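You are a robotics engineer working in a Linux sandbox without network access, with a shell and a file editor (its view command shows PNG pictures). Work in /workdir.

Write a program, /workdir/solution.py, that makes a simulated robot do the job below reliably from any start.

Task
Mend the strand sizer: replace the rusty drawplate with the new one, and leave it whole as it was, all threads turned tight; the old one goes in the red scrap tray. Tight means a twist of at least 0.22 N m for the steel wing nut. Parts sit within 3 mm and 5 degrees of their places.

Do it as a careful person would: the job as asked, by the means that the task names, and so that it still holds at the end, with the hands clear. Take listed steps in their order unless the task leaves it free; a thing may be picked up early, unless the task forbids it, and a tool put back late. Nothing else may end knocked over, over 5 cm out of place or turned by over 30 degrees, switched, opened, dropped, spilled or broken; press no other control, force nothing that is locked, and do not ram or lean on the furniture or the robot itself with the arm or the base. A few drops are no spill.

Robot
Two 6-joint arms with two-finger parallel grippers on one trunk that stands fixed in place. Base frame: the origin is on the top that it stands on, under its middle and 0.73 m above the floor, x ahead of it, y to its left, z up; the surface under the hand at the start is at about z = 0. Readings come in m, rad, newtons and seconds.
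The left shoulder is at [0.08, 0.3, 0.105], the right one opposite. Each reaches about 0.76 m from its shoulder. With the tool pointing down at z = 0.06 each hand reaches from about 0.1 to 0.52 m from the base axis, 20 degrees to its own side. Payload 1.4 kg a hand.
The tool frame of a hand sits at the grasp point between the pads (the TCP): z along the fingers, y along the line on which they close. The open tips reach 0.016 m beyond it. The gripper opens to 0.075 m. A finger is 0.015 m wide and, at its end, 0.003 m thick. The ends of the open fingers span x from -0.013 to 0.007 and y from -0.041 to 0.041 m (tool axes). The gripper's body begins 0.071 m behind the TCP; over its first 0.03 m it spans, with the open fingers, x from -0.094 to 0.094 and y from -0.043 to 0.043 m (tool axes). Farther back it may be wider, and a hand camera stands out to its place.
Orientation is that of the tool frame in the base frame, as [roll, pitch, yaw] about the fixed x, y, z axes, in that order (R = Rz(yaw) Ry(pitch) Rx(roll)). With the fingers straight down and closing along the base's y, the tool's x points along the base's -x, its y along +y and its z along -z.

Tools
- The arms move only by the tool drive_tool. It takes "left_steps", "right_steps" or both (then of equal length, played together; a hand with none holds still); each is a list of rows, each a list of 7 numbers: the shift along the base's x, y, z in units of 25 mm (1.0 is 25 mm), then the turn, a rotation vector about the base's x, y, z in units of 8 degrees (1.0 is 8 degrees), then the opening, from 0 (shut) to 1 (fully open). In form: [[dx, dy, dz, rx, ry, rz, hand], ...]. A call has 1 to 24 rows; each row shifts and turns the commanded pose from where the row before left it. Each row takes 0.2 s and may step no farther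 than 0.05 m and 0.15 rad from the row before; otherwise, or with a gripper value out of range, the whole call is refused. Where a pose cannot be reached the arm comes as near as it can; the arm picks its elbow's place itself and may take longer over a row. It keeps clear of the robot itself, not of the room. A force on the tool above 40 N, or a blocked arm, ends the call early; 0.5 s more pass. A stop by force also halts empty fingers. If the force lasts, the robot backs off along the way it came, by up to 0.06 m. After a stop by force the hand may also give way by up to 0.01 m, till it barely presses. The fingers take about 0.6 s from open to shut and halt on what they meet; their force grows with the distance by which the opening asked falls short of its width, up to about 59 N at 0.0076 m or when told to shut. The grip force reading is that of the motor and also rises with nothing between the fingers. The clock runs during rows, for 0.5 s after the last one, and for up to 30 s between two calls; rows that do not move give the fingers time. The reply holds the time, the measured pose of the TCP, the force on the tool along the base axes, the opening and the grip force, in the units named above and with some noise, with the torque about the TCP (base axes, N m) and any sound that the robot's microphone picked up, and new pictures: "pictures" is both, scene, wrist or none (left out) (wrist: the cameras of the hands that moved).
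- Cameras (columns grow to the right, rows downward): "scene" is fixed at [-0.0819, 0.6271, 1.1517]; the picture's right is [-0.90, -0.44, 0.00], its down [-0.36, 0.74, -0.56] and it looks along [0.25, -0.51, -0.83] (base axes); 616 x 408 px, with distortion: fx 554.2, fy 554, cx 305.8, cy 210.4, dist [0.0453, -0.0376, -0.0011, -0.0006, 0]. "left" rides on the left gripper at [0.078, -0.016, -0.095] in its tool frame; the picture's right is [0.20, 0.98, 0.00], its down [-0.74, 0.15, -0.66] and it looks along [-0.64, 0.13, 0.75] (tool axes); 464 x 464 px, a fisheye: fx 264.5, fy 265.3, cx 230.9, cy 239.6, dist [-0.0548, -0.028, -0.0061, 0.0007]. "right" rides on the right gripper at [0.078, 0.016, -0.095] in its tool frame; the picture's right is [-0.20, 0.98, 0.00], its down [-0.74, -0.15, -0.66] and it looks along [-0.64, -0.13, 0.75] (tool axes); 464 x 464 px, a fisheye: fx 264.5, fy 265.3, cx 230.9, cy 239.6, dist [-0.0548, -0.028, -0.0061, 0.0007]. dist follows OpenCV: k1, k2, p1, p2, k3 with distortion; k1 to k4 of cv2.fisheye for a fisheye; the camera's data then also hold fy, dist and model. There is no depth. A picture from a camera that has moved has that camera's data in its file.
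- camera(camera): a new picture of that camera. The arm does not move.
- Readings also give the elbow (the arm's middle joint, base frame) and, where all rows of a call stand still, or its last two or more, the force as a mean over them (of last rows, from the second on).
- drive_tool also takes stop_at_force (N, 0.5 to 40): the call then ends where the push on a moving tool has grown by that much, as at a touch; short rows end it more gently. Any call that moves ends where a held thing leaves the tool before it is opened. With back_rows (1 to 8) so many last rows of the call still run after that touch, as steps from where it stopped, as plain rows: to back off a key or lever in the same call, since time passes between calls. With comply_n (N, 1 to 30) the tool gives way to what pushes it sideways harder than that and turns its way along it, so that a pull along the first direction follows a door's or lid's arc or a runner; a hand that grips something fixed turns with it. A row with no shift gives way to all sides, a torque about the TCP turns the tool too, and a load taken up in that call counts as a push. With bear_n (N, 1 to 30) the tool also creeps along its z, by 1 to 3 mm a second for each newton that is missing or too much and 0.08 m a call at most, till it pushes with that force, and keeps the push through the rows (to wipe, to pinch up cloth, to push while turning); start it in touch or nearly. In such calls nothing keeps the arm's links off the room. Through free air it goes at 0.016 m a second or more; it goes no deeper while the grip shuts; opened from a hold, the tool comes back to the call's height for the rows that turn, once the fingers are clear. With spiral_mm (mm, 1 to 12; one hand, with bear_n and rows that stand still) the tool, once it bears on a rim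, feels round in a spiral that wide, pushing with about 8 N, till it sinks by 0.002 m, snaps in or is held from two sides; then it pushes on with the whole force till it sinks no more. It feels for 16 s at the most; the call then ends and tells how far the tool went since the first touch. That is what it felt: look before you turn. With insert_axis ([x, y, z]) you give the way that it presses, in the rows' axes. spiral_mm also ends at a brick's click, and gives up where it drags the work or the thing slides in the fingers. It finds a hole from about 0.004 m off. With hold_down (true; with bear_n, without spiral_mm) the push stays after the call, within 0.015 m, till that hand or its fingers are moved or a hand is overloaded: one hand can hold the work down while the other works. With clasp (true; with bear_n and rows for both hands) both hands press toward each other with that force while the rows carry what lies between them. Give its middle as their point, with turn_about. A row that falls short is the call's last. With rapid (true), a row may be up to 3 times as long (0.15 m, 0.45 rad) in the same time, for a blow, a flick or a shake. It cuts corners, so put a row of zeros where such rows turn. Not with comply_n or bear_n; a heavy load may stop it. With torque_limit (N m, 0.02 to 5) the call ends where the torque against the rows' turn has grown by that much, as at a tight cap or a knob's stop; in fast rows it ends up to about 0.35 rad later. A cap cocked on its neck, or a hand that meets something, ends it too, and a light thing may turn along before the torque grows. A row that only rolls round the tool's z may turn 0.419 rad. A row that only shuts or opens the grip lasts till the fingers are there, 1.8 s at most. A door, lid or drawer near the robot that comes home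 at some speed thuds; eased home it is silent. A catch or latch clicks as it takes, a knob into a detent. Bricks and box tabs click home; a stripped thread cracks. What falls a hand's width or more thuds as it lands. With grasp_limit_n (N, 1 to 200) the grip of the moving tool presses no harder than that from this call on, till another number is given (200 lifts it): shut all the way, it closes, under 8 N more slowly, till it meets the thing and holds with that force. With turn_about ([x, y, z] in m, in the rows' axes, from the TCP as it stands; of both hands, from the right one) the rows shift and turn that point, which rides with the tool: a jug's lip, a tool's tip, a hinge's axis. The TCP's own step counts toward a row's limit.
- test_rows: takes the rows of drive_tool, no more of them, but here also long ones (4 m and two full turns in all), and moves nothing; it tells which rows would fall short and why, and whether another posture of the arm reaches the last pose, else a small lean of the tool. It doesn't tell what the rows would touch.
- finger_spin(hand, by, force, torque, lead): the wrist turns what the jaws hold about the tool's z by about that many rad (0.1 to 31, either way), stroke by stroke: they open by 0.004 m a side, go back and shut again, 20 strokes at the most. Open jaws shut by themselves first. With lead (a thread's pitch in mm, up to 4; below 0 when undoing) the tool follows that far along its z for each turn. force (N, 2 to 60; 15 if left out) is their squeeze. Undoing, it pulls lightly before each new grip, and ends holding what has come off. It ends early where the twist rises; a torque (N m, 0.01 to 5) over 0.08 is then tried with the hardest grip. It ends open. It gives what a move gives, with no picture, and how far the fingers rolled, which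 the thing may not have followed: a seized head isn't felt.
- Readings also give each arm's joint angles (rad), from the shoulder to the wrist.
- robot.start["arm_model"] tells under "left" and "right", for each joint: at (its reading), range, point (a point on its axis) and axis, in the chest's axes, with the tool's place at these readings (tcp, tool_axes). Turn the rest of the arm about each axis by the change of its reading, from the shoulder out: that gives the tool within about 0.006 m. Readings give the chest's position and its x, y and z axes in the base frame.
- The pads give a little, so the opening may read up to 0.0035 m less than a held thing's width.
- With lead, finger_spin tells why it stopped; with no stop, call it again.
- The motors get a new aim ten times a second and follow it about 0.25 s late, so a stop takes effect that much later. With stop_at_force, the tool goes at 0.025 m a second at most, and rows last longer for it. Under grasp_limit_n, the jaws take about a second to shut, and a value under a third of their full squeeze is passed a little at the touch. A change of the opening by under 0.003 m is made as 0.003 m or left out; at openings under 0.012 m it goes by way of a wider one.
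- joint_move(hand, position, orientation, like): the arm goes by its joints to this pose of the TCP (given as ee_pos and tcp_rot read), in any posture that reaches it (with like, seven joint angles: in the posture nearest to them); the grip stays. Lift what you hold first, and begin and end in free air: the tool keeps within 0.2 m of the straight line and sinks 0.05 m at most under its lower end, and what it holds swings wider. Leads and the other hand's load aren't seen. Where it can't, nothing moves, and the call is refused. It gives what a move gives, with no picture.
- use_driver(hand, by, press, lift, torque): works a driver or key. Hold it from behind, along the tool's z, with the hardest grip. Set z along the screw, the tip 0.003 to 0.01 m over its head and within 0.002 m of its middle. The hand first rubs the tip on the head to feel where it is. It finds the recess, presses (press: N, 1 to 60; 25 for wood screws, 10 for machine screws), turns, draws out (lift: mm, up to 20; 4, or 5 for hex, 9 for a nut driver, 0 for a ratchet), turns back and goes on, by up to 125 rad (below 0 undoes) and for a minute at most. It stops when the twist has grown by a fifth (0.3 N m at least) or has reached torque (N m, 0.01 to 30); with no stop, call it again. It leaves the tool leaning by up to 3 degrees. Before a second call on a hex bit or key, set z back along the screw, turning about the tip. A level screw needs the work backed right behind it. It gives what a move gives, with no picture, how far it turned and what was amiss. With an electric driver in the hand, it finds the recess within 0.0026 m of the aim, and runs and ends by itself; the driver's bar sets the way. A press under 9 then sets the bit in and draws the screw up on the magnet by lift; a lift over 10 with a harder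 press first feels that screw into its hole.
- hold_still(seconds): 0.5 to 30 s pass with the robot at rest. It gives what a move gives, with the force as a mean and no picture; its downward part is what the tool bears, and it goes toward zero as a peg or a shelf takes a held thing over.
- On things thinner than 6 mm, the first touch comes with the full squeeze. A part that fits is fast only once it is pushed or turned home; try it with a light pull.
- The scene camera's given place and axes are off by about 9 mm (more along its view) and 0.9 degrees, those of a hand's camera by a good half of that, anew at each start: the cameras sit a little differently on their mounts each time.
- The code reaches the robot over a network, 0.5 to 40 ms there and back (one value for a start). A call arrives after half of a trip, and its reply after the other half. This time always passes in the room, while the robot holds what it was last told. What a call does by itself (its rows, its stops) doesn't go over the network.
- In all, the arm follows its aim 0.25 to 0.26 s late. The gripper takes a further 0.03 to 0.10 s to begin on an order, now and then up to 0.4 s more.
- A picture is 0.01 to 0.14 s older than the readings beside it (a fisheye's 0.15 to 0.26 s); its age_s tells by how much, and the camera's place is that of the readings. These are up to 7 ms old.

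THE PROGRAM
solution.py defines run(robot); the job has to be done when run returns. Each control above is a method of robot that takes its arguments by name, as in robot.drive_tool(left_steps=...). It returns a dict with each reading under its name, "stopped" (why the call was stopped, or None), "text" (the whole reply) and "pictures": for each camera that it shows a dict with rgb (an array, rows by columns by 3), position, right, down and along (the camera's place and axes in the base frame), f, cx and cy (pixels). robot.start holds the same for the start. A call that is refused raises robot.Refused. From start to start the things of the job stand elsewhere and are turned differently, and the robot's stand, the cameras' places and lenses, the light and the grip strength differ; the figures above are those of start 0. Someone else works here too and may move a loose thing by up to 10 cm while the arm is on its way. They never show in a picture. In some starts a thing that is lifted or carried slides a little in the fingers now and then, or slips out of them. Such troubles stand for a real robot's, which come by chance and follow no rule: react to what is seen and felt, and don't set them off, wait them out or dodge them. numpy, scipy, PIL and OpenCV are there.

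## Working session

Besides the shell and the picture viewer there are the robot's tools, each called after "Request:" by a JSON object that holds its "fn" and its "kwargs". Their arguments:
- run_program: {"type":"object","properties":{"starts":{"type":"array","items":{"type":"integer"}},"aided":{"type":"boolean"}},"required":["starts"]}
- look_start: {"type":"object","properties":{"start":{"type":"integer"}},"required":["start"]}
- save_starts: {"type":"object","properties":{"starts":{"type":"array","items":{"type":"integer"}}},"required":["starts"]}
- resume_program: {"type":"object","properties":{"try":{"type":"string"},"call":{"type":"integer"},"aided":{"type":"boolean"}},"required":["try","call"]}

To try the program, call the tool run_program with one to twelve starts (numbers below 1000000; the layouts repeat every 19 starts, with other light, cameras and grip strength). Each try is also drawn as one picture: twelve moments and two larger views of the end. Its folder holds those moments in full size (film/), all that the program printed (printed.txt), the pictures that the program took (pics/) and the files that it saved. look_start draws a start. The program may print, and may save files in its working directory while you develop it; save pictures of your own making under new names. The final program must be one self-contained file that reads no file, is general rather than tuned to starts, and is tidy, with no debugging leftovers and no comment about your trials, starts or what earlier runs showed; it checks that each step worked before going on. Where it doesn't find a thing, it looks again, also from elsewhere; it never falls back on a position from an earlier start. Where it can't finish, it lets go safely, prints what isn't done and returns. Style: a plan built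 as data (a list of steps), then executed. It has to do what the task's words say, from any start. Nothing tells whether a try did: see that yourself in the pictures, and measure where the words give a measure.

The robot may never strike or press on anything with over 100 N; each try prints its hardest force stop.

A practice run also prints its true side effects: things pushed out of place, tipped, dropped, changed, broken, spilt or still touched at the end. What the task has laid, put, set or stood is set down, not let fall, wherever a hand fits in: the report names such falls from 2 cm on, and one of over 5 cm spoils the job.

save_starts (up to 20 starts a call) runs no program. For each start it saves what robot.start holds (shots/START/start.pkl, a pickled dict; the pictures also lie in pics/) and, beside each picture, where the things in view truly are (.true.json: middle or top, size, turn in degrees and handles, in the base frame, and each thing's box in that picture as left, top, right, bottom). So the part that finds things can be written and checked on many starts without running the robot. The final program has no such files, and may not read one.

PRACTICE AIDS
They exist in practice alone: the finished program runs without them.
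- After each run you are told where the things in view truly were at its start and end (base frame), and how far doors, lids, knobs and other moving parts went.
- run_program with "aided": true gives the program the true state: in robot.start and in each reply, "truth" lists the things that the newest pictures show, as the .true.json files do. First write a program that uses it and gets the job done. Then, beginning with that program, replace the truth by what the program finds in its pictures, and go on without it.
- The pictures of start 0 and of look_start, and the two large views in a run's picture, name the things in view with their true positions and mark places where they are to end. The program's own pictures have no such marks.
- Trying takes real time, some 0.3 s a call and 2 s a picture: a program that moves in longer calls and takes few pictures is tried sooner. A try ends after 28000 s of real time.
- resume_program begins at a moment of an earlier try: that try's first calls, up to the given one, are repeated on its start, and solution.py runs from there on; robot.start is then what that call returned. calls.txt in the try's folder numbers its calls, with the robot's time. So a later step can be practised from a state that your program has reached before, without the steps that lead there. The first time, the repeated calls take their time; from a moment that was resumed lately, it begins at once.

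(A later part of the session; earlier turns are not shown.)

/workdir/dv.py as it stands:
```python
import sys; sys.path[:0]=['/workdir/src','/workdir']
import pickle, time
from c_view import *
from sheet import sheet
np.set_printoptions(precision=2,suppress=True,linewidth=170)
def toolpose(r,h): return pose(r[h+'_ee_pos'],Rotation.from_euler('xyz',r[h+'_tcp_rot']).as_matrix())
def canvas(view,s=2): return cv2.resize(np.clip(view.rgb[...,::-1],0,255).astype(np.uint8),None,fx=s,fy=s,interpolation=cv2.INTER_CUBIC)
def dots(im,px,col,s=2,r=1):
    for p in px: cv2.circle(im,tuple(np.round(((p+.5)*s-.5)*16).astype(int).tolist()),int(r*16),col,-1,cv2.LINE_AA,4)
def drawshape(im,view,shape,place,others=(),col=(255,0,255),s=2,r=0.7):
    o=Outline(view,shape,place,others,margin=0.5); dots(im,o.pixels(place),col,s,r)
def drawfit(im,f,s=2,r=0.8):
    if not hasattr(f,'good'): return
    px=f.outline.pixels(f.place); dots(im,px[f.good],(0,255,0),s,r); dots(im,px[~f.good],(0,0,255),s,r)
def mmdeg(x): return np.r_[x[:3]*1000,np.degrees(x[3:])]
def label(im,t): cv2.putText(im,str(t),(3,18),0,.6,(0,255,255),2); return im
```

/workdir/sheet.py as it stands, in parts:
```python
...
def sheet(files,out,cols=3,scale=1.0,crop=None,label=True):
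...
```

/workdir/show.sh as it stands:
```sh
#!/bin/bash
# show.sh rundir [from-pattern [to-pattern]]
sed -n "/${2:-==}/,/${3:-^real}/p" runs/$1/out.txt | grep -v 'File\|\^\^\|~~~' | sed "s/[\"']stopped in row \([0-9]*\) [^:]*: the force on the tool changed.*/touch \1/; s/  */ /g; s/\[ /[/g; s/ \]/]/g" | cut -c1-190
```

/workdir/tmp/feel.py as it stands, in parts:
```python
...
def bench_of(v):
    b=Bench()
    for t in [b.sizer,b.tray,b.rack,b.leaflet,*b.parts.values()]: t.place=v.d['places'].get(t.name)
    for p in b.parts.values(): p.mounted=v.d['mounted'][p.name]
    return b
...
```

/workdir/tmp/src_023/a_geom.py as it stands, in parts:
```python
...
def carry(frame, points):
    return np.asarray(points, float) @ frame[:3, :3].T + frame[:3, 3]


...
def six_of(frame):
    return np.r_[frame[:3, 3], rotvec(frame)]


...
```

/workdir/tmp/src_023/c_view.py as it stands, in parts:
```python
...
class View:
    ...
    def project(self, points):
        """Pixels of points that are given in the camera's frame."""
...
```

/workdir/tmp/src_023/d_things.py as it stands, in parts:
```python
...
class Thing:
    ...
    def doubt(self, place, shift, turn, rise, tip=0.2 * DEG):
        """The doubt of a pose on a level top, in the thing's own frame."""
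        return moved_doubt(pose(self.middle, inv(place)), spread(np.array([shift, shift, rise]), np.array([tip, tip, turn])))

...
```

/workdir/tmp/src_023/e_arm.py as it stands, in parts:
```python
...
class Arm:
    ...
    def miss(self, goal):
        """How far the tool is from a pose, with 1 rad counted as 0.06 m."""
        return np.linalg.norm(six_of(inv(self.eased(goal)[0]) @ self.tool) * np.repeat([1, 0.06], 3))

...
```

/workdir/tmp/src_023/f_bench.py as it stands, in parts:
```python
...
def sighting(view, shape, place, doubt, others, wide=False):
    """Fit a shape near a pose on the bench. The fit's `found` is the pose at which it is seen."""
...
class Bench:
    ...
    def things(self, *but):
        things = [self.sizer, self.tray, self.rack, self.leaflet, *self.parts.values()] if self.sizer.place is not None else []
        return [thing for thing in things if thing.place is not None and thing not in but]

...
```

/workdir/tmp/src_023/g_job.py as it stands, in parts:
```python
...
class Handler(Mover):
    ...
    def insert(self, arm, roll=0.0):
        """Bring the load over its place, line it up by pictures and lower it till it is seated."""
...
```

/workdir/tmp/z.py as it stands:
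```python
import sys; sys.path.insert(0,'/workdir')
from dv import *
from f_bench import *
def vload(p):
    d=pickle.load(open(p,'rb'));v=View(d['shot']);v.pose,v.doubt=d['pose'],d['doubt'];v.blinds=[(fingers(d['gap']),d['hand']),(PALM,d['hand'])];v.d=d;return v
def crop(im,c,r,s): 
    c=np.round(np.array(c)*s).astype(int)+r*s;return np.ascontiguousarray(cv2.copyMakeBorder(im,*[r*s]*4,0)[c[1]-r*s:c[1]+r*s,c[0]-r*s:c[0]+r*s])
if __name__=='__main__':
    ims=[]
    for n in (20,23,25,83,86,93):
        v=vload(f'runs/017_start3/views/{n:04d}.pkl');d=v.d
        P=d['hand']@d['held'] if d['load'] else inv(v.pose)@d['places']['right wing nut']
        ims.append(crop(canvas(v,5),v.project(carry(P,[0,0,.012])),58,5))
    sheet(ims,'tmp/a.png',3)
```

```bash
cd /workdir && ./show.sh 023_start83 '== 8' '== 9' | grep -v '^ go\|^ oddities' | head -70; echo; ./show.sh 023_start85 '== 1 ' '== 2' | grep -v '^ stroke\|^ grip\|tz\|^ go' | tail -n +12 | head -120
```

```text
== 8 put_on clamp bar call 362 t=601.8 real 1580
 choose #362 t=601.8 clamp bar right [0. -0. 18.5] w 34/55 makeshift 2.00 lean 0 roll 18
 look 367 right tool [120.38 -407.66 40.89] located False jump [0. 0. 0. 0. 0. 0.]
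 follow #367 t=612.9 clamp bar True [122.7 -410.02 -0.14 -0. -0. 73.44]
 settle #368 t=613.8 miss 1.0 tool [123.14 -410.14 40.47] roll 17 lag [0. 1.4 1.2] F [-1.71 0.78 -1.2] Tz 0.01 gap 54.8
 look 370 right tool [122.91 -411.63 19.5] located False jump [0. 0. 0. 0. 0. 0.]
 follow #370 t=615.2 clamp bar True [122.23 -411.69 0.38 -0. 0. 73.21]
 settle #370 t=615.2 miss 0.9 tool [122.91 -411.63 19.5] roll 18 lag [0.2 -0.2 0.3] F [-0.7 -0.01 0.2] Tz -0.02 gap 54.8
 grip #371 t=616.5 tool [122.23 -411.14 18.9] roll 18 lag [-0.5 0.3 -0.3] F [0.49 0.71 0.3] Tz 0.00 gap 33.2
 look 373 right tool [122.11 -412.25 42.72] located False jump [0. 0. 0. 0. 0. 0.]
 felt True held [0.47 -0.2 18.52] change [0.37 0.65 0.01 0.37 0.15 0.08] at [121.59 -412.26 24.2 0.22 0.37 73.29]
 truth [('clamp bar', 122, -413, 31, 163.0, 0)]
 lift #373 t=618.0 tool [122.11 -412.25 42.72] roll 18 lag [-0.6 -0.8 -2.5] F [-0.1 -0.4 -0.9] Tz 0.01 gap 33.2
 parking #373 t=618.0 clamp bar [130. -400. 0. 0. 0. 30.]
 look 376 right tool [131.45 -400.53 46.51] located False jump [0. 0. 0. 0. 0. 0.]
 felt True held [0.19 -0.19 18.48] change [0.01 -0.28 0.04 0.26 0.06 -0.02] at [131.26 -400.56 28.04 0.1 0.38 30.17]
 truth [('clamp bar', 131, -401, 35, 120.0, 0)]
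 settle #377 t=622.8 miss 1.1 tool [129.29 -399.19 33.75] roll -27 lag [0.4 0.5 -1.7] F [0.81 -0.79 -0.3] Tz 0.01 gap 33.2
 ! 379 [touch 6
 lower #379 t=625.5 above 0.2 tool [129.86 -400.16 18.67] roll -27 lag [0. 0. 0.] F [0.2 0.1 0.5] Tz -0.02 gap 33.2
 release #382 t=628.8 tool [129.99 -400.92 50.06] roll -27 lag [0.1 -0.4 -1.3] F [-1.41 0.68 -0.8] Tz 0.03 gap 55.1
 look 383 right tool [129.99 -400.92 50.06] located False jump [0. 0. 0. 0. 0. 0.]
 truth [('clamp bar', 129, -401, 8, 120.0, 0)]
 follow #383 t=628.8 clamp bar False [129.87 -400.24 -0.25 -0. -0. 29.82]
Trouble: the clamp bar is not where it was
 look 388 right tool [19.76 -6.22 164.9] located True jump [1.09 -1.73 -0.03 -0.27 -0.14 -0.3]
 look 390 right tool [11.3 15.83 164.95] located True jump [-0.94 0.8 -0.4 0.06 0.12 -0.76]
 look 392 right tool [-7.44 18.47 164.48] located True jump [-0.14 0.17 0.12 0.13 0.01 -0.75]
 identify #392 t=643.2 clamp bar near [0. 0. 80.] False merit 0.00 None
 look 395 right tool [-36.37 -63.68 187.01] located True jump [-0.42 1.47 0.08 0.19 0.07 0.62]
 look 397 right tool [-34.69 -64.79 185.55] located True jump [-0.42 -0.95 -0.51 -0.28 0.07 0.86]
 look 399 right tool [-36.68 -64.53 185.87] located True jump [-1.55 0.18 0.03 -0.1 -0.06 1.56]
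 look 402 right tool [105.34 -381.13 138.44] located False jump [0. 0. 0. -0. -0. 0.]
 look 404 right tool [124.06 -369.54 137.13] located False jump [0. 0. 0. 0. -0. 0.]
 look 406 right tool [124.16 -350.23 137.43] located False jump [-0. -0. 0. -0. 0. 0.]
 identify #406 t=663.5 clamp bar near [121.5 -384.88 0.] True merit 1.38 [128.95 -400.45 2.15] tilt 0
 choose #406 t=663.5 clamp bar right [0. 0. 18.5] w 34/55 makeshift 2.00 lean 0 roll -26
 look 410 right tool [127.71 -401.11 45.2] located False jump [0. 0. 0. 0. 0. 0.]
 follow #410 t=680.7 clamp bar False [128.95 -400.45 2.15 0. 0. 31.37]
Trouble: the clamp bar is not where it was
 look 415 right tool [20.31 -3.12 165.06] located True jump [0.72 0.85 -0.17 0.14 -0.26 0.03]
 look 417 right tool [13.53 14.59 164.64] located True jump [-0.53 -1.43 -0.35 -0.27 0.18 -0.86]
 look 419 right tool [-5.87 19.98 165.98] located True jump [-0.55 0.13 -0. 0.07 0.02 -0.67]
 identify #419 t=695.2 clamp bar near [0. 0. 80.] False merit 0.00 None
 look 422 right tool [-36.1 -62.99 185.68] located True jump [-0.23 0.21 -0.32 -0.08 0.09 0.51]
 look 424 right tool [-35.4 -64.9 185.08] located True jump [-0.44 -0.42 -0.21 -0.17 0.02 1.09]
 look 426 right tool [-35.74 -63.97 185.04] located True jump [-1.49 -0. -0.08 -0.15 -0.08 1.47]
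 look 429 right tool [104.38 -378.6 135.46] located False jump [0. 0. 0. -0. -0. 0.]
 look 431 right tool [123.59 -369.41 137.81] located False jump [0. 0. 0. 0. -0. 0.]
 look 433 right tool [122.98 -349.41 136.7] located False jump [-0. -0. 0. -0. 0. 0.]
 identify #433 t=715.1 clamp bar near [121.49 -385.04 0.] True merit 1.44 [128.75 -400.09 2.28] tilt 0
 choose #433 t=715.1 clamp bar right [0. 0. 18.5] w 34/55 makeshift 2.00 lean 0 roll -26
 look 437 right tool [126.86 -398.52 45.97] located False jump [0. 0. 0. 0. 0. 0.]
 follow #437 t=731.8 clamp bar True [128.9 -400.76 1.33 0. 0. 30.35]
 settle #438 t=732.8 miss 1.0 tool [129.75 -401.09 43.02] roll -27 lag [-1. 1.3 2.4] F [0.3 -0.2 0.2] Tz -0.01 gap 55.1
 look 440 right tool [129.94 -400.68 21.26] located False jump [0. 0. 0. 0. 0. 0.]
 follow #440 t=734.1 clamp bar True [128.49 -400.87 0.51 -0. 0. 30.27]
 settle #443 t=736.6 miss 0.5 tool [128.86 -400.82 19.38] roll -27 lag [0.3 0.9 0.6] F [-1.6 -0.42 -0.6] Tz 0.01 gap 55.1
 grip #444 t=737.7 tool [128.97 -401.22 19.4] roll -27 lag [0.4 0.5 0.6] F [0.19 0.5 2.3] Tz -0.03 gap 33.2
 look 446 right tool [128.14 -401.5 43.12] located False jump [0. 0. 0. 0. 0. 0.]
 felt True held [0.42 -0.23 18.91] change [-0.01 -0.19 -0.02 -0.04 0.02 -0.04] at [127.73 -401.28 24.2 0.06 0.02 30.05]
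 truth [('clamp bar', 128, -401, 31, 120.0, 0)]
 lift #446 t=739.3 tool [128.14 -401.5 43.12] roll -27 lag [-0.4 0.2 -1.7] F [-0. 0.2 -1.8] Tz -0.02 gap 33.2
 parking #446 t=739.3 clamp bar [130. -400. 0. 0. 0. 30.]
 look 449 right tool [129.31 -400.14 48.2] located False jump [0. 0. 0. 0. 0. 0.]
 felt True held [0.34 -0.19 18.89] change [0.04 -0.08 0.02 0.25 0.03 -0.09] at [128.88 -399.92 29.31 0.54 0.39 30.08]
 truth [('clamp bar', 129, -401, 36, 120.0, 1)]
 settle #451 t=743.9 miss 1.9 tool [130.54 -399.33 32.24] roll -28 lag [0.5 0.8 -0.5] F [-0.3 -0.3 0.3] Tz -0.01 gap 33.2
 ! 453 [touch 7
 lower #453 t=746.6 above 0.8 tool [129.47 -399.9 19.71] roll -28 lag [0. 0. 0.] F [-0.51 1.19 2.4] Tz 0.03 gap 33.2

 felt True held [-0.86 -0.07 19.79] change [0.81 0.03 0.08 -0.02 0.13 -10.97] at [0.75 -73.13 134.35 -0.03 -0.15 123.33]
 truth [(' wing nut', 1, -73, 147, -57.0, 0)]
 lift #78 t=146.8 tool [1.34 -73.78 154.13] roll 90 lag [0.3 -0.2 -0.6] F [-0.99 -1.71 -1.4] Tz 0.01 gap 17.1
 choose #78 t=146.8 clamp bar left [0. 0. 19.5] w 34/55 makeshift 0.00 lean 0 roll -41
 parking #78 t=146.8 clamp bar [-110. -0. 0. 0. 0. 0.]
 parking #78 t=146.8 right wing nut [90. -150. 0. 0. 0. 30.]
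LET GO right wing nut row 7
 ! 79 ['heard: thud']
Trouble: the right wing nut has slipped out of the fingers
 look 85 right tool [21.46 -76.97 165.86] located True jump [0.39 -1.19 -0.05 -0.17 -0.07 -0.47]
 truth [(' wing nut', 80, -72, 9, 61.0, 90)]
 look 87 right tool [10.26 -58.29 165.06] located True jump [0.43 -0.61 -0.33 0.07 0.1 -1.55]
 look 89 right tool [-10.34 -53.63 164.03] located True jump [-0.26 -0.2 -0.54 0.02 0.21 -0.69]
 identify #89 t=165.2 right wing nut near [0. -74. 117.5] False merit 0.00 None
 oddities #89 t=165.2 view 85 679@[83. -72. 0.] 86@[134. 238. 0.]
 oddities #89 t=165.2 view 87 754@[81. -71. 0.]
 oddities #89 t=165.2 view 89 836@[79. -73. 0.] 196@[-277. -117. 0.] 112@[-24. -126. 0.]
 look 92 right tool [97.94 -77.91 74.1] located True jump [-0.59 0.55 3.69 0.24 -0.34 -0.08]
 look 95 right tool [93.93 -59.59 67.95] located True jump [0.93 -0.75 -1.44 -0.03 0.04 -0.14]
 look 98 right tool [74.49 -52.27 119.11] located True jump [1.57 0.35 -0.37 0.18 -0.18 -0.23]
 oddities #98 t=181.7 view 92 600@[78. -73. 0.]
 oddities #98 t=181.7 view 95 475@[83. -69. 0.] 71@[40. -107. 0.]
 oddities #98 t=181.7 view 98 747@[79. -68. 0.] 208@[48. -111. 0.] 93@[-18. -126. 0.]
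 identify #98 t=181.7 right wing nut near [79.4 -68.78 0.] True merit 1.15 [69.43 -67.04 9.22] tilt 90
 choose #98 t=181.7 right wing nut left [5.86 17.02 5.6] w 11/32 makeshift 2.60 lean 0 roll 109
 look 104 left tool [75.03 -69.75 37.4] located True jump [-0.08 -0.23 -6.52 0.53 0.63 0.69]
 follow #104 t=202.8 right wing nut True [70.23 -66.72 9.16 89.57 34.87 62.33]
 settle #106 t=205.2 miss 1.2 tool [74.65 -68.96 45.12] roll 109 lag [2.2 -0.4 -0.8] F [1.61 -1.59 0.5] Tz -0.00 gap 32.4
 look 108 left tool [75.08 -68.93 31.99] located True jump [1.6 -0.28 0.5 -0.14 -0.16 0.13]
 follow #108 t=206.4 right wing nut True [69.82 -66.7 8.91 89.51 35.13 62.55]
 settle #109 t=207.6 miss 0.8 tool [74.09 -69.42 26.58] roll 110 lag [0.1 -0. 1.3] F [1.6 -0.49 0.2] Tz -0.04 gap 32.4
 look 112 left tool [74.1 -69.12 48.79] located True jump [0.12 -0.59 -1.2 0.01 -0.07 0.04]
 felt True held [-0.43 5.15 17.03] change [0.2 -0.12 -0.13 -0.41 -0.65 -20.03] at [69.81 -66.31 31.75 79.68 48.12 47.07]
 truth [(' wing nut', 80, -71, 33, 62.0, 90)]
 lift #112 t=210.2 tool [74.1 -69.12 48.79] roll 110 lag [0.2 0.8 -1.3] F [0.1 0.1 -0.3] Tz -0.01 gap 10.8
 choose #112 t=210.2 clamp bar left [0. 0. 19.5] w 34/55 makeshift 0.00 lean 0 roll -40
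 parking #112 t=210.2 clamp bar [-110. -0. 0. 0. 0. 0.]
 parking #112 t=210.2 right wing nut [124.28 393.15 5.39 31.14 18.81 58.08]
 look 116 left tool [115.68 398.22 51.61] located False jump [0. 0. 0. 0. 0. 0.]
 felt True held [-0.48 5.26 17.01] change [0.05 0.02 -0.11 0.01 -0.04 20.01] at [111.13 400.98 34.61 89.47 34.9 61.03]
 truth [(' wing nut', 124, 399, 31, 62.0, 89), ('key stave', 105, 760, 73, 180.0, 0)]
 settle #118 t=235.8 miss 1.6 tool [117.11 402.94 32.6] roll 25 lag [-1.3 1.7 -2.2] F [-1.3 -0.01 -0.1] Tz 0.02 gap 10.5
 ! 120 [touch 8
 lower #120 t=239.0 above 5.0 tool [119.71 399.85 23.94] roll 27 lag [0. 0. 0.] F [-0.31 1.1 1.] Tz 0.02 gap 10.5
 release #123 t=243.2 tool [106.58 406.53 45.92] roll 17 lag [0.1 0.7 -1.4] F [-0.1 0.1 -1.] Tz -0.02 gap 17.4
 look 124 left tool [106.58 406.53 45.92] located False jump [0. 0. 0. 0. 0. 0.]
 truth [(' wing nut', 151, 378, 8, 56.0, 121), ('key stave', 105, 855, 73, 180.0, 0)]
 follow #124 t=243.2 right wing nut False [126.41 389.76 5.75 0. 0. 60.54]
Trouble: the right wing nut is not where it was
 look 130 right tool [22.3 -81.89 161.83] located True jump [0.35 -2.71 -0.12 -0.36 0.09 0.1]
 look 132 right tool [12.81 -58.8 162.77] located True jump [-0.94 0.29 -0.5 -0.05 0.09 -0.12]
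 look 134 right tool [-4.16 -56.88 162.92] located True jump [0.28 0.29 -0.6 0.08 0.14 -0.8]
 identify #134 t=259.1 right wing nut near [0. -74. 117.5] False merit 0.00 None
 oddities #134 t=259.1 view 130 
 oddities #134 t=259.1 view 132 
 oddities #134 t=259.1 view 134 204@[-275. -117. 0.] 135@[-17. -129. 0.]
 look 137 right tool [-82.75 -212.85 180.82] located True jump [-0.3 0.73 0.71 0.18 -0.08 0.41]
 look 140 right tool [-82.31 -211.09 187.42] located True jump [-1.08 -0.48 -0.9 -0.35 0.18 1.93]
 look 142 right tool [-79.63 -210.53 189.91] located True jump [0.32 0.79 1.13 0.19 -0.23 0.42]
 oddities #142 t=271.4 view 137 366@[-339. -96. 0.] 227@[-286. -113. 0.] 144@[-349. -211. 0.]
 oddities #142 t=271.4 view 140 
 oddities #142 t=271.4 view 142 173@[-343. -369. 0.] 149@[-259. -287. 0.] 85@[-342. -306. 0.]
 ! 143 ['the right forearm leant on something, up to 39 N', 'stopped in row 16 (right hand): the arm was blocked; the commanded pose is now the measured one']
Trouble: the right arm was stopped: stopped in row 16 (right hand): the arm was blocked; the commanded pose is now the measured one
 look 148 right tool [21.85 -77.8 168.28] located True jump [1.31 0.2 3.05 0.49 -0.38 -0.16]
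 look 150 right tool [12.39 -61.55 162.12] located True jump [-0.32 -1.16 -1.94 -0.28 0.34 -1.31]
 look 152 right tool [-6.82 -56.19 162.94] located True jump [-0.35 0.25 -0.39 -0.05 0.04 0.07]
 identify #152 t=290.5 right wing nut near [0. -74. 117.5] False merit 0.00 None
 oddities #152 t=290.5 view 148 93@[126. 255. 0.]
 oddities #152 t=290.5 view 150 
 oddities #152 t=290.5 view 152 167@[-284. -117. 0.] 124@[-23. -127. 0.]
 look 155 right tool [-81.61 -211.68 184.36] located True jump [0.02 0.89 1.03 0.25 -0.15 0.42]
 look 157 right tool [-83.17 -213.79 183.42] located True jump [-0.93 -0.61 -0.58 -0.26 0.13 1.25]
 look 159 right tool [-83.15 -211.41 184.71] located True jump [-1.54 0.64 -0.23 0.03 0.1 0.82]
 oddities #159 t=301.1 view 155 336@[-337. -94. 0.] 201@[-287. -113. 0.] 145@[-352. -149. 0.]
 oddities #159 t=301.1 view 157 
 oddities #159 t=301.1 view 159 239@[-263. -282. 0.] 206@[-349. -321. 0.] 128@[258. -129. 0.]
 look 162 right tool [-280.11 -215.71 70.57] located False jump [0. -0. -0. -0. -0. 0.]
 look 164 right tool [-299.36 -214.74 69.81] located False jump [0. -0. -0. -0. -0. 0.]
 look 166 right tool [-311.91 -231.55 69.47] located False jump [0. -0. -0. 0. -0. -0.]
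 oddities #166 t=314.8 view 162 142@[-342. -84. 0.] 131@[-257. -285. 0.] 78@[-258. -345. 0.]
 oddities #166 t=314.8 view 164 221@[-323. -105. 0.] 124@[-397. -340. 0.] 123@[-346. -191. 0.]
 oddities #166 t=314.8 view 166 301@[-326. -98. 0.] 160@[-352. -324. 0.] 140@[-348. -56. 0.]
 identify #166 t=314.8 right wing nut near [-256.81 -284.73 0.] False merit 0.00 None
 look 170 right tool [-357.95 -301.03 66.39] located True jump [4.25 -0.48 -0.96 0.02 -1.32 -0.52]
 look 172 right tool [-378.81 -313.59 69.19] located False jump [0. -0. -0. 0. -0. 0.]
 oddities #172 t=333.4 view 170 103@[-255. -283. 0.] 92@[-424. -414. 0.]
 oddities #172 t=333.4 view 172 141@[-255. -274. 0.] 117@[-424. -391. 0.] 109@[-350. -400. 0.]
 look 179 left tool [-64.01 104.25 181.89] located True jump [-0.29 0.87 -0.84 0.11 0.11 0.83]
 look 181 left tool [-63.56 102.8 181.94] located True jump [-0.98 -0.46 -0.04 0.01 0.02 -1.83]
 look 183 left tool [-61.59 102.72 183.37] located True jump [-0.79 0.51 0.78 0.03 -0. -1.21]
 oddities #183 t=357.6 view 179 181@[-343. -2. 0.] 150@[-341. 114. 0.] 104@[-341. 51. 0.]
 oddities #183 t=357.6 view 181 470@[143. 376. 0.] 143@[-40. 254. 10.]
 oddities #183 t=357.6 view 183 
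 look 187 left tool [162.33 382.32 69.34] located False jump [0. -0.01 0. -0. 0. -0.]
 look 189 left tool [146.63 395.61 66.6] located False jump [0. 0. 0.01 -0. -0. -0.]
 oddities #189 t=369.0 view 187 448@[151. 377. 0.] 160@[140. 257. 0.]
 oddities #189 t=369.0 view 189 410@[147. 380. 0.] 222@[80. 323. 6.]
 identify #189 t=369.0 right wing nut near [148.89 378.23 0.] True merit 1.20 [141.84 381.68 14.96] tilt 121
 choose #189 t=369.0 right wing nut left [0. 8.95 7.] w 49/70 makeshift 4.42 lean 15 roll 124
 look 194 left tool [150.41 374.78 45.15] located False jump [0. 0. 0. 0. 0. 0.]
 follow #194 t=380.4 right wing nut True [139.92 378.41 14.51 109.81 57.52 32.88]
 settle #196 t=382.3 miss 1.7 tool [148.33 373.23 46.8] roll 125 lag [1. 1. -4.4] F [0.8 0.11 -0.2] Tz 0.00 gap 69.9
 look 198 left tool [146.87 370.8 20.72] located False jump [0. 0. 0. 0. 0. 0.]
 follow #198 t=383.9 right wing nut True [139.49 378.42 14.28 109.86 57.4 32.77]
 settle #199 t=385.1 miss 0.7 tool [148.48 372.69 17.82] roll 125 lag [-0.4 -0.2 -3.5] F [-1.29 -0.91 0.4] Tz -0.01 gap 69.9
 look 202 left tool [148.01 372.64 42.87] located False jump [0. 0. 0. 0. 0. 0.]
 felt True held [-11.3 0.41 0.88] change [0. -0.04 -0.03 -0.18 1.58 8.38] at [138.97 378.38 39.13 114.37 50.72 39.17]
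 truth [(' wing nut', 151, 378, 32, 56.0, 122)]
 lift #202 t=387.8 tool [148.01 372.64 42.87] roll 125 lag [-0.9 -0.2 -4.2] F [-0.2 0.2 -1.] Tz 0.02 gap 48.0
 choose #202 t=387.8 clamp bar left [0. 0. 19.5] w 34/55 makeshift 0.00 lean 0 roll -40
 parking #202 t=387.8 clamp bar [-110. -0. 0. 0. 0. 0.]
 parking #202 t=387.8 right wing nut [146.14 380.58 11.19 100.9 8.87 21.84]
 look 206 left tool [149.32 373.16 45.82] located False jump [0. 0. 0. 0. 0. 0.]
 felt True held [-11.36 0.32 0.91] change [0.08 -0.07 -0.02 -0.35 -1.02 -8.91] at [146.33 381.42 38.57 99.1 16.38 12.44]
 truth [(' wing nut', 153, 375, 33, 18.0, 101)]
 settle #208 t=396.3 miss 1.6 tool [147.85 371.33 31.89] roll 84 lag [0.5 0.9 -4.5] F [0.19 0.9 0.2] Tz 0.01 gap 48.0
 ! 210 [touch 5
 lower #210 t=398.8 above 5.4 tool [148.89 369.53 23.71] roll 85 lag [0. 0. 0.] F [0.89 1.51 0.9] Tz -0.02 gap 48.0
 release #213 t=402.3 tool [146.92 371.35 62.03] roll 80 lag [-1. 1. -1.] F [-1.98 -2.61 -0.2] Tz 0.00 gap 69.9
```

```bash
cd /workdir && ./show.sh 023_start85 'release #213' '== 2' | grep -v '^ stroke\|tz\|^ go\|oddities' | head -70; cat > tmp/t.py <<'E'
import sys; sys.path.insert(0,'/workdir/tmp')
from z import *
ims=[]
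for run,n in (('023_start83',383),('023_start83',410),('023_start85',108),('023_start85',112),('023_start85',116),('023_start85',124)):
    ims.append(cv2.imread(f'runs/{run}/v{n:04d}.jpg')[0:800,60:860])
sheet(ims,'tmp/a.png',3,0.8)
E
python3 tmp/t.py
```

```text
 release #213 t=402.3 tool [146.92 371.35 62.03] roll 80 lag [-1. 1. -1.] F [-1.98 -2.61 -0.2] Tz 0.00 gap 69.9
 look 214 left tool [146.92 371.35 62.03] located False jump [0. 0. 0. 0. 0. 0.]
 truth [(' wing nut', 152, 375, 9, 23.0, 90)]
 follow #214 t=402.3 right wing nut False [147.16 378.08 5.42 0. 0. 30.41]
Trouble: the right wing nut is not where it was
 look 220 right tool [23.5 -76.73 167.83] located True jump [0.64 -0.82 0.25 -0.04 -0.12 0.05]
 look 222 right tool [12.98 -56.97 165.29] located True jump [0.11 0.38 0.02 0.24 0.13 -0.99]
 look 224 right tool [-5.96 -54.64 164.99] located True jump [-0.06 0.03 -0.77 0.1 0.13 -1.05]
 identify #224 t=420.4 right wing nut near [0. -74. 117.5] False merit 0.00 None
 look 227 right tool [-82.07 -208.54 186.65] located True jump [-0.45 1.18 0.75 0.25 -0.03 0.63]
 look 229 right tool [-83.93 -211.15 185.47] located True jump [-0.61 -0.43 -0.36 -0.19 0.04 1.15]
 look 231 right tool [-83.35 -208.65 186.4] located True jump [-1.29 0.84 0.1 0.1 0.03 0.84]
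 look 234 right tool [-282.62 -213.17 68.8] located False jump [0. -0. -0. -0. -0. -0.]
 look 236 right tool [-301.51 -212.48 69.9] located False jump [0. -0. -0. -0. -0. 0.]
 look 238 right tool [-311.32 -230.01 70.3] located False jump [0. -0. -0. 0. -0. -0.]
 identify #238 t=444.7 right wing nut near [-257.78 -285.7 0.] False merit 0.00 None
 look 242 right tool [-357.76 -296.6 71.53] located True jump [3.28 -1.29 -0.73 -0.21 -0.86 -0.58]
 look 244 right tool [-377.11 -307.08 71.07] located False jump [0. -0. -0. 0. -0. 0.]
 look 251 left tool [-64.63 107.54 182.54] located True jump [0.08 1.82 -0.26 0.13 0.02 1.29]
 look 253 left tool [-66.31 104.2 182.58] located True jump [-1.14 -1. -0.35 -0.15 0.15 -0.69]
 look 255 left tool [-64.51 105.24 183.96] located True jump [-0.9 0.12 1.25 0.08 -0.23 -2.3]
 look 258 left tool [160.69 383.88 69.19] located False jump [0. -0.01 0. -0. 0. -0.]
 look 260 left tool [146.95 391.72 66.46] located False jump [0. -0. 0. -0. -0. -0.]
 identify #260 t=496.9 right wing nut near [150.22 374.54 0.] True merit 1.24 [145.29 383.32 9.92] tilt 90
 choose #260 t=496.9 right wing nut left [1.1 15.96 5.6] w 11/32 makeshift 2.23 lean 15 roll 2
 look 264 left tool [142.71 373.26 43.31] located False jump [0. 0. 0. 0. 0. 0.]
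 follow #264 t=507.2 right wing nut True [145.19 381.73 9.95 90.68 11.14 24.83]
 settle #266 t=509.1 miss 1.3 tool [144.88 375.81 45.21] roll 2 lag [-0.1 -3. -2.4] F [1.7 0.51 -0.5] Tz 0.04 gap 32.4
 look 268 left tool [146.72 376.97 29.51] located False jump [0. 0. 0. 0. 0. 0.]
 follow #268 t=510.3 right wing nut True [145.12 382.63 10.58 90.73 11.29 25.12]
 settle #269 t=511.3 miss 0.9 tool [145.89 376.18 25.98] roll 2 lag [0.2 -2.5 -1.3] F [0.2 -0.1 0.7] Tz -0.01 gap 32.4
 grip #270 t=512.6 tool [146.04 375.42 25.14] roll 2 lag [0.4 -3.3 -2.1] F [0.5 0.6 -0.5] Tz 0.00 gap 10.8
 look 272 left tool [146.99 375.1 48.97] located False jump [0. 0. 0. 0. 0. 0.]
 felt True held [-0.88 6.63 14.73] change [0.17 -0. 0.24 0.31 4.05 -0.04] at [146.31 382.15 34.43 90.21 14.5 28.29]
 truth [(' wing nut', 153, 375, 33, 23.0, 90)]
 lift #272 t=514.2 tool [146.99 375.1 48.97] roll 3 lag [1.4 -3.3 -4.3] F [-0.6 -0.2 -1.4] Tz -0.00 gap 10.8
 choose #272 t=514.2 clamp bar left [0. 0. 19.5] w 34/55 makeshift 0.00 lean 0 roll -40
 parking #272 t=514.2 clamp bar [-110. -0. 0. 0. 0. 0.]
 parking #272 t=514.2 right wing nut [134.56 383.68 5.41 32.94 16.01 58.05]
 look 274 left tool [127.58 384.46 45.11] located False jump [0. 0. 0. 0. 0. 0.]
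 felt True held [-0.98 6.52 14.73] change [0.08 -0.01 0.12 -0.02 -0.51 -0.03] at [123.49 389.81 30.45 85.1 39.08 49.66]
 truth [(' wing nut', 135, 387, 29, 53.0, 89)]
 settle #276 t=520.8 miss 1.4 tool [127.13 387.35 32.79] roll 29 lag [-0.7 0.9 0.9] F [-0.61 0.8 -0.] Tz 0.01 gap 10.8
 lower #278 t=523.6 above -0.7 tool [130.29 385.95 18.48] roll 29 lag [2.2 0.1 8.3] F [-1.81 1.89 5.4] Tz 0.03 gap 10.8
 release #281 t=527.6 tool [118.24 397.32 45.24] roll 28 lag [-0.3 0.3 2.6] F [-1.99 -1.51 -0.7] Tz -0.02 gap 17.7
 look 282 left tool [118.24 397.32 45.24] located False jump [0. 0. 0. 0. 0. 0.]
 truth [(' wing nut', 136, 391, 12, 63.0, 0)]
 follow #282 t=527.6 right wing nut True [133.1 388.01 0.91 -0. -0. 62.26]
== 2 unscrew left wing nut call 282 t=527.6 real 1346
```

View /workdir/tmp/a.png

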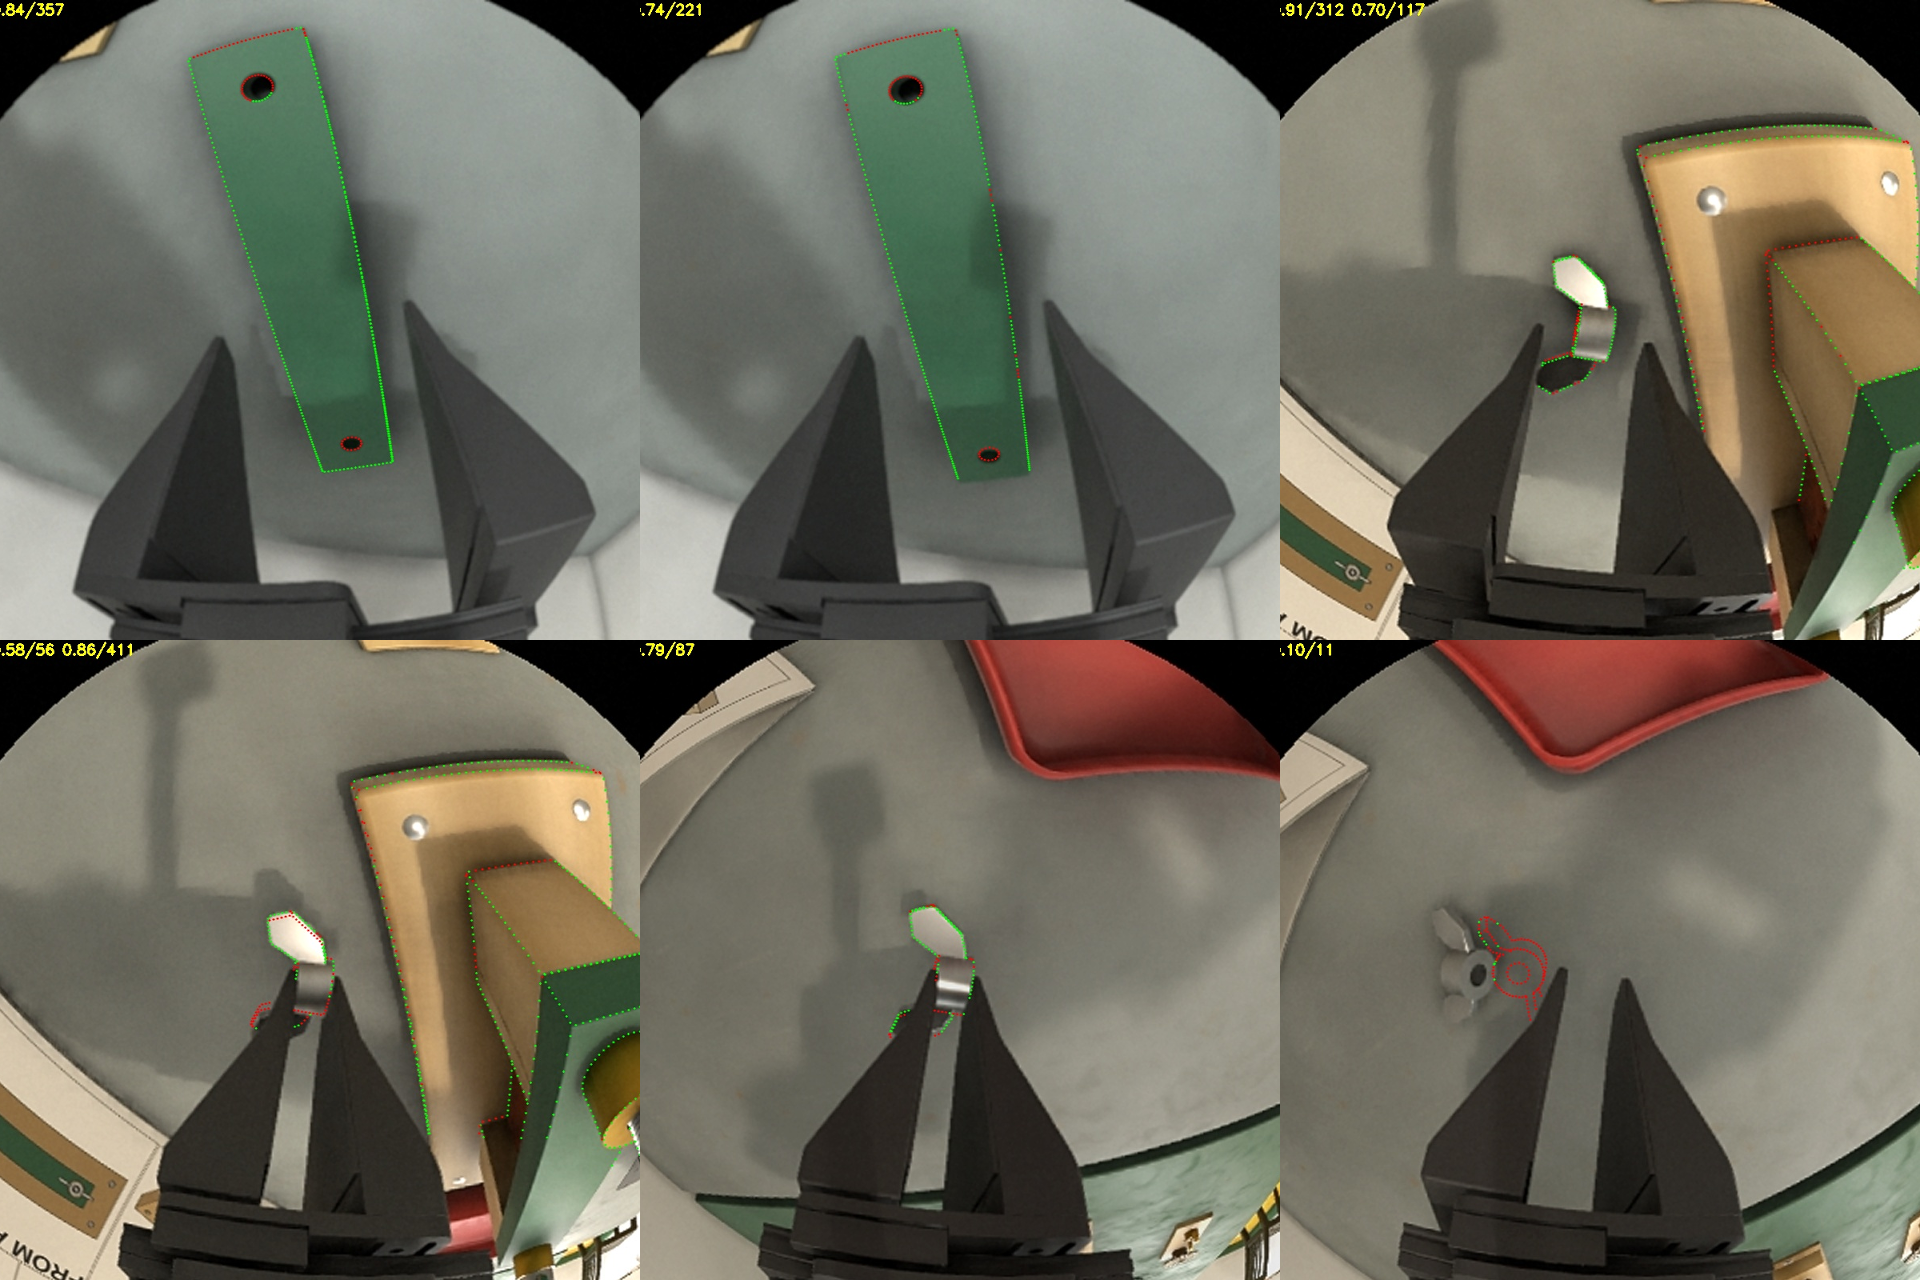

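```bash
cd /workdir && export OMP_NUM_THREADS=1 OPENBLAS_NUM_THREADS=1 && cat > tmp/t.py <<'E'
import sys; sys.path.insert(0,'/workdir/tmp')
from feel import *
ims=[]
for run,n in (('023_start83',383),('023_start83',410),('023_start83',437),('023_start83',367)):
    v=vload(f'runs/{run}/views/{n:04d}.pkl');b=bench_of(v);p=b.parts['clamp bar']
    f=sighting(v,p.looks,p.place,p.doubt(p.place,2*MM,2*DEG,MM),b.things(p))
    L=f.outline;P=L.points*1000
    print(n,f.match,f.firm,mmdeg(six_of(f.found)))
    for nm,m in (('end+',P[:,1]>91.8),('end-',P[:,1]<-91.8),('bore+',(abs(P[:,1]-74)<5)&(abs(P[:,0])<5)),('bore-',(abs(P[:,1]+74)<5)&(abs(P[:,0])<5))):
        print('  ',nm,m.sum(),f.miss[m].round(1)[:24],f.trust[m].round(1)[:6])
    im=canvas(v,8);drawfit(im,f,8,1.5)
    for y in (-80,80): ims.append(crop(im,v.project(carry(f.place,[0,y/1000,.016])),45,8))
sheet(ims[:4],'tmp/a.png',2)
E
timeout 100 python3 tmp/t.py
```

```text
383 0.8360655737704918 0.27345079352271645 [ 129.59 -400.45    0.48   -0.21    0.01   30.27]
   end+ 30 [ 1.6  1.5 -0.7 -1.1 -1.6 -1.8 -1.8 -1.8 -1.8 -1.8 -1.8 -1.8 -1.8 -1.8 -1.8 -1.8 -1.8 -1.8 -1.8 -1.8 -1.8 -1.8 -1.8 -1.8] [1.  0.8 0.5 0.9 0.9 0. ]
   end- 25 [-0.  -0.2 -0.1 -0.2 -0.6  0.   0.1 -0.   0.  -0.3 -0.3 -0.1 -0.3 -0.3 -0.1 -0.1 -0.2 -0.2 -0.4 -0.4 -0.1 -0.3 -0.1  0. ] [0.8 1.  1.  1.  1.  1. ]
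   bore+ 32 [ 0.8  0.6 -0.9 -0.6 -1.3 -1.3 -0.2 -0.3 -1.3 -1.3 -1.3 -1.3 -1.2  1.  -1.2 -1.2 -0.8 -1.  -0.8 -0.5 -0.7 -0.7  0.6 -1.2] [0.3 0.2 0.  0.1 0.  0. ]
   bore- 16 [-1.3 -1.2 -1.3 -1.2 -1.3 -1.2 -1.3 -1.3 -1.2 -1.3 -1.3 -1.2 -1.2 -1.3 -1.2 -1.3] [0. 0. 0. 0. 0. 0.]
410 0.7114093959731543 0.27422742639820996 [ 128.42 -401.19    0.63    0.05    0.05   30.23]
   end+ 29 [ 0.6  0.6  0.3 -1.1 -1.1 -1.1 -1.9 -2.1 -2.  -2.  -1.8 -1.6 -1.3 -1.2 -1.7 -1.8 -1.5 -1.3 -0.6 -0.8 -1.2 -1.8 -1.2 -1.1] [0.5 0.9 0.9 0.4 0.4 0.5]
   end- 0 [] []
   bore+ 32 [-0.9 -0.7  0.4  1.3  0.5  0.5 -0.5 -1.5 -1.  -1.  -1.6 -1.6 -0.9 -0.9 -0.3 -0.4  0.3  0.3  1.   0.9  0.2  0.3 -1.  -1. ] [0.  0.  0.1 0.  0.  0. ]
   bore- 16 [-1.1 -1.6 -0.9 -1.4 -1.1 -1.7 -0.9 -0.8 -1.7 -0.8 -0.9 -1.4 -1.6 -1.  -1.7 -0.8] [0. 0. 0. 0. 0. 0.]
437 0.7201365187713311 0.3554427808390005 [ 128.9  -400.76    1.33    0.03    0.01   30.35]
   end+ 29 [ 0.5  0.2 -0.2 -0.  -1.8 -1.7 -1.8 -1.8 -1.8 -1.8 -1.8 -1.8 -1.8 -1.8 -1.8 -1.8 -1.8 -1.7 -1.3 -1.3 -0.8 -0.6 -0.8 -1.2] [0.5 0.9 1.  0.9 0.  0.5]
   end- 0 [] []
   bore+ 32 [-1.2 -1.2  0.1  0.7 -0.3 -0.2 -1.3  0.3  0.3 -1.2 -1.3 -1.3 -1.2 -1.2  0.1  0.2 -0.2 -0.1  0.2  0.4  0.1  0.  -0.1 -0.2] [0.  0.  0.  0.2 0.  0. ]
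   bore- 16 [-1.2 -1.4 -1.1 -1.3 -1.2 -1.5 -1.1 -1.  -1.5 -1.  -1.1 -1.3 -1.4 -1.1 -1.5 -1. ] [0. 0. 0. 0. 0. 0.]
367 0.849009900990099 0.642153192477401 [ 122.7  -410.02   -0.14   -0.26   -0.01   73.44]
   end+ 32 [ 0.8  0.4 -1.8  0.   0.1  0.2  0.1  0.1  0.1 -0.1 -0.2 -0.1 -0.   0.1  0.   0.   0.1  0.1  0.1 -0.1 -0.2 -0.1  0.1  0.1] [0.7 0.6 0.  0.9 1.  0.9]
   end- 4 [-0.4 -0.3 -0.1 -0.2] [1. 1. 1. 1.]
   bore+ 32 [-1.2 -0.2 -1.3  0.7 -0.6 -0.6  0.7  0.9 -0.1 -1.3 -1.3 -1.3 -1.2 -0.3  0.5  0.5 -0.4  0.1 -1.3 -0.4  0.7  0.8 -0.8 -0.8] [0.  0.5 0.  0.5 0.  0. ]
   bore- 16 [-1.3 -1.1 -1.4 -1.2 -1.3 -1.1 -1.4 -1.4 -1.1 -1.4 -1.4 -1.2 -1.1 -1.4 -1.1 -1.4] [0. 0. 0. 0. 0. 0.]
```

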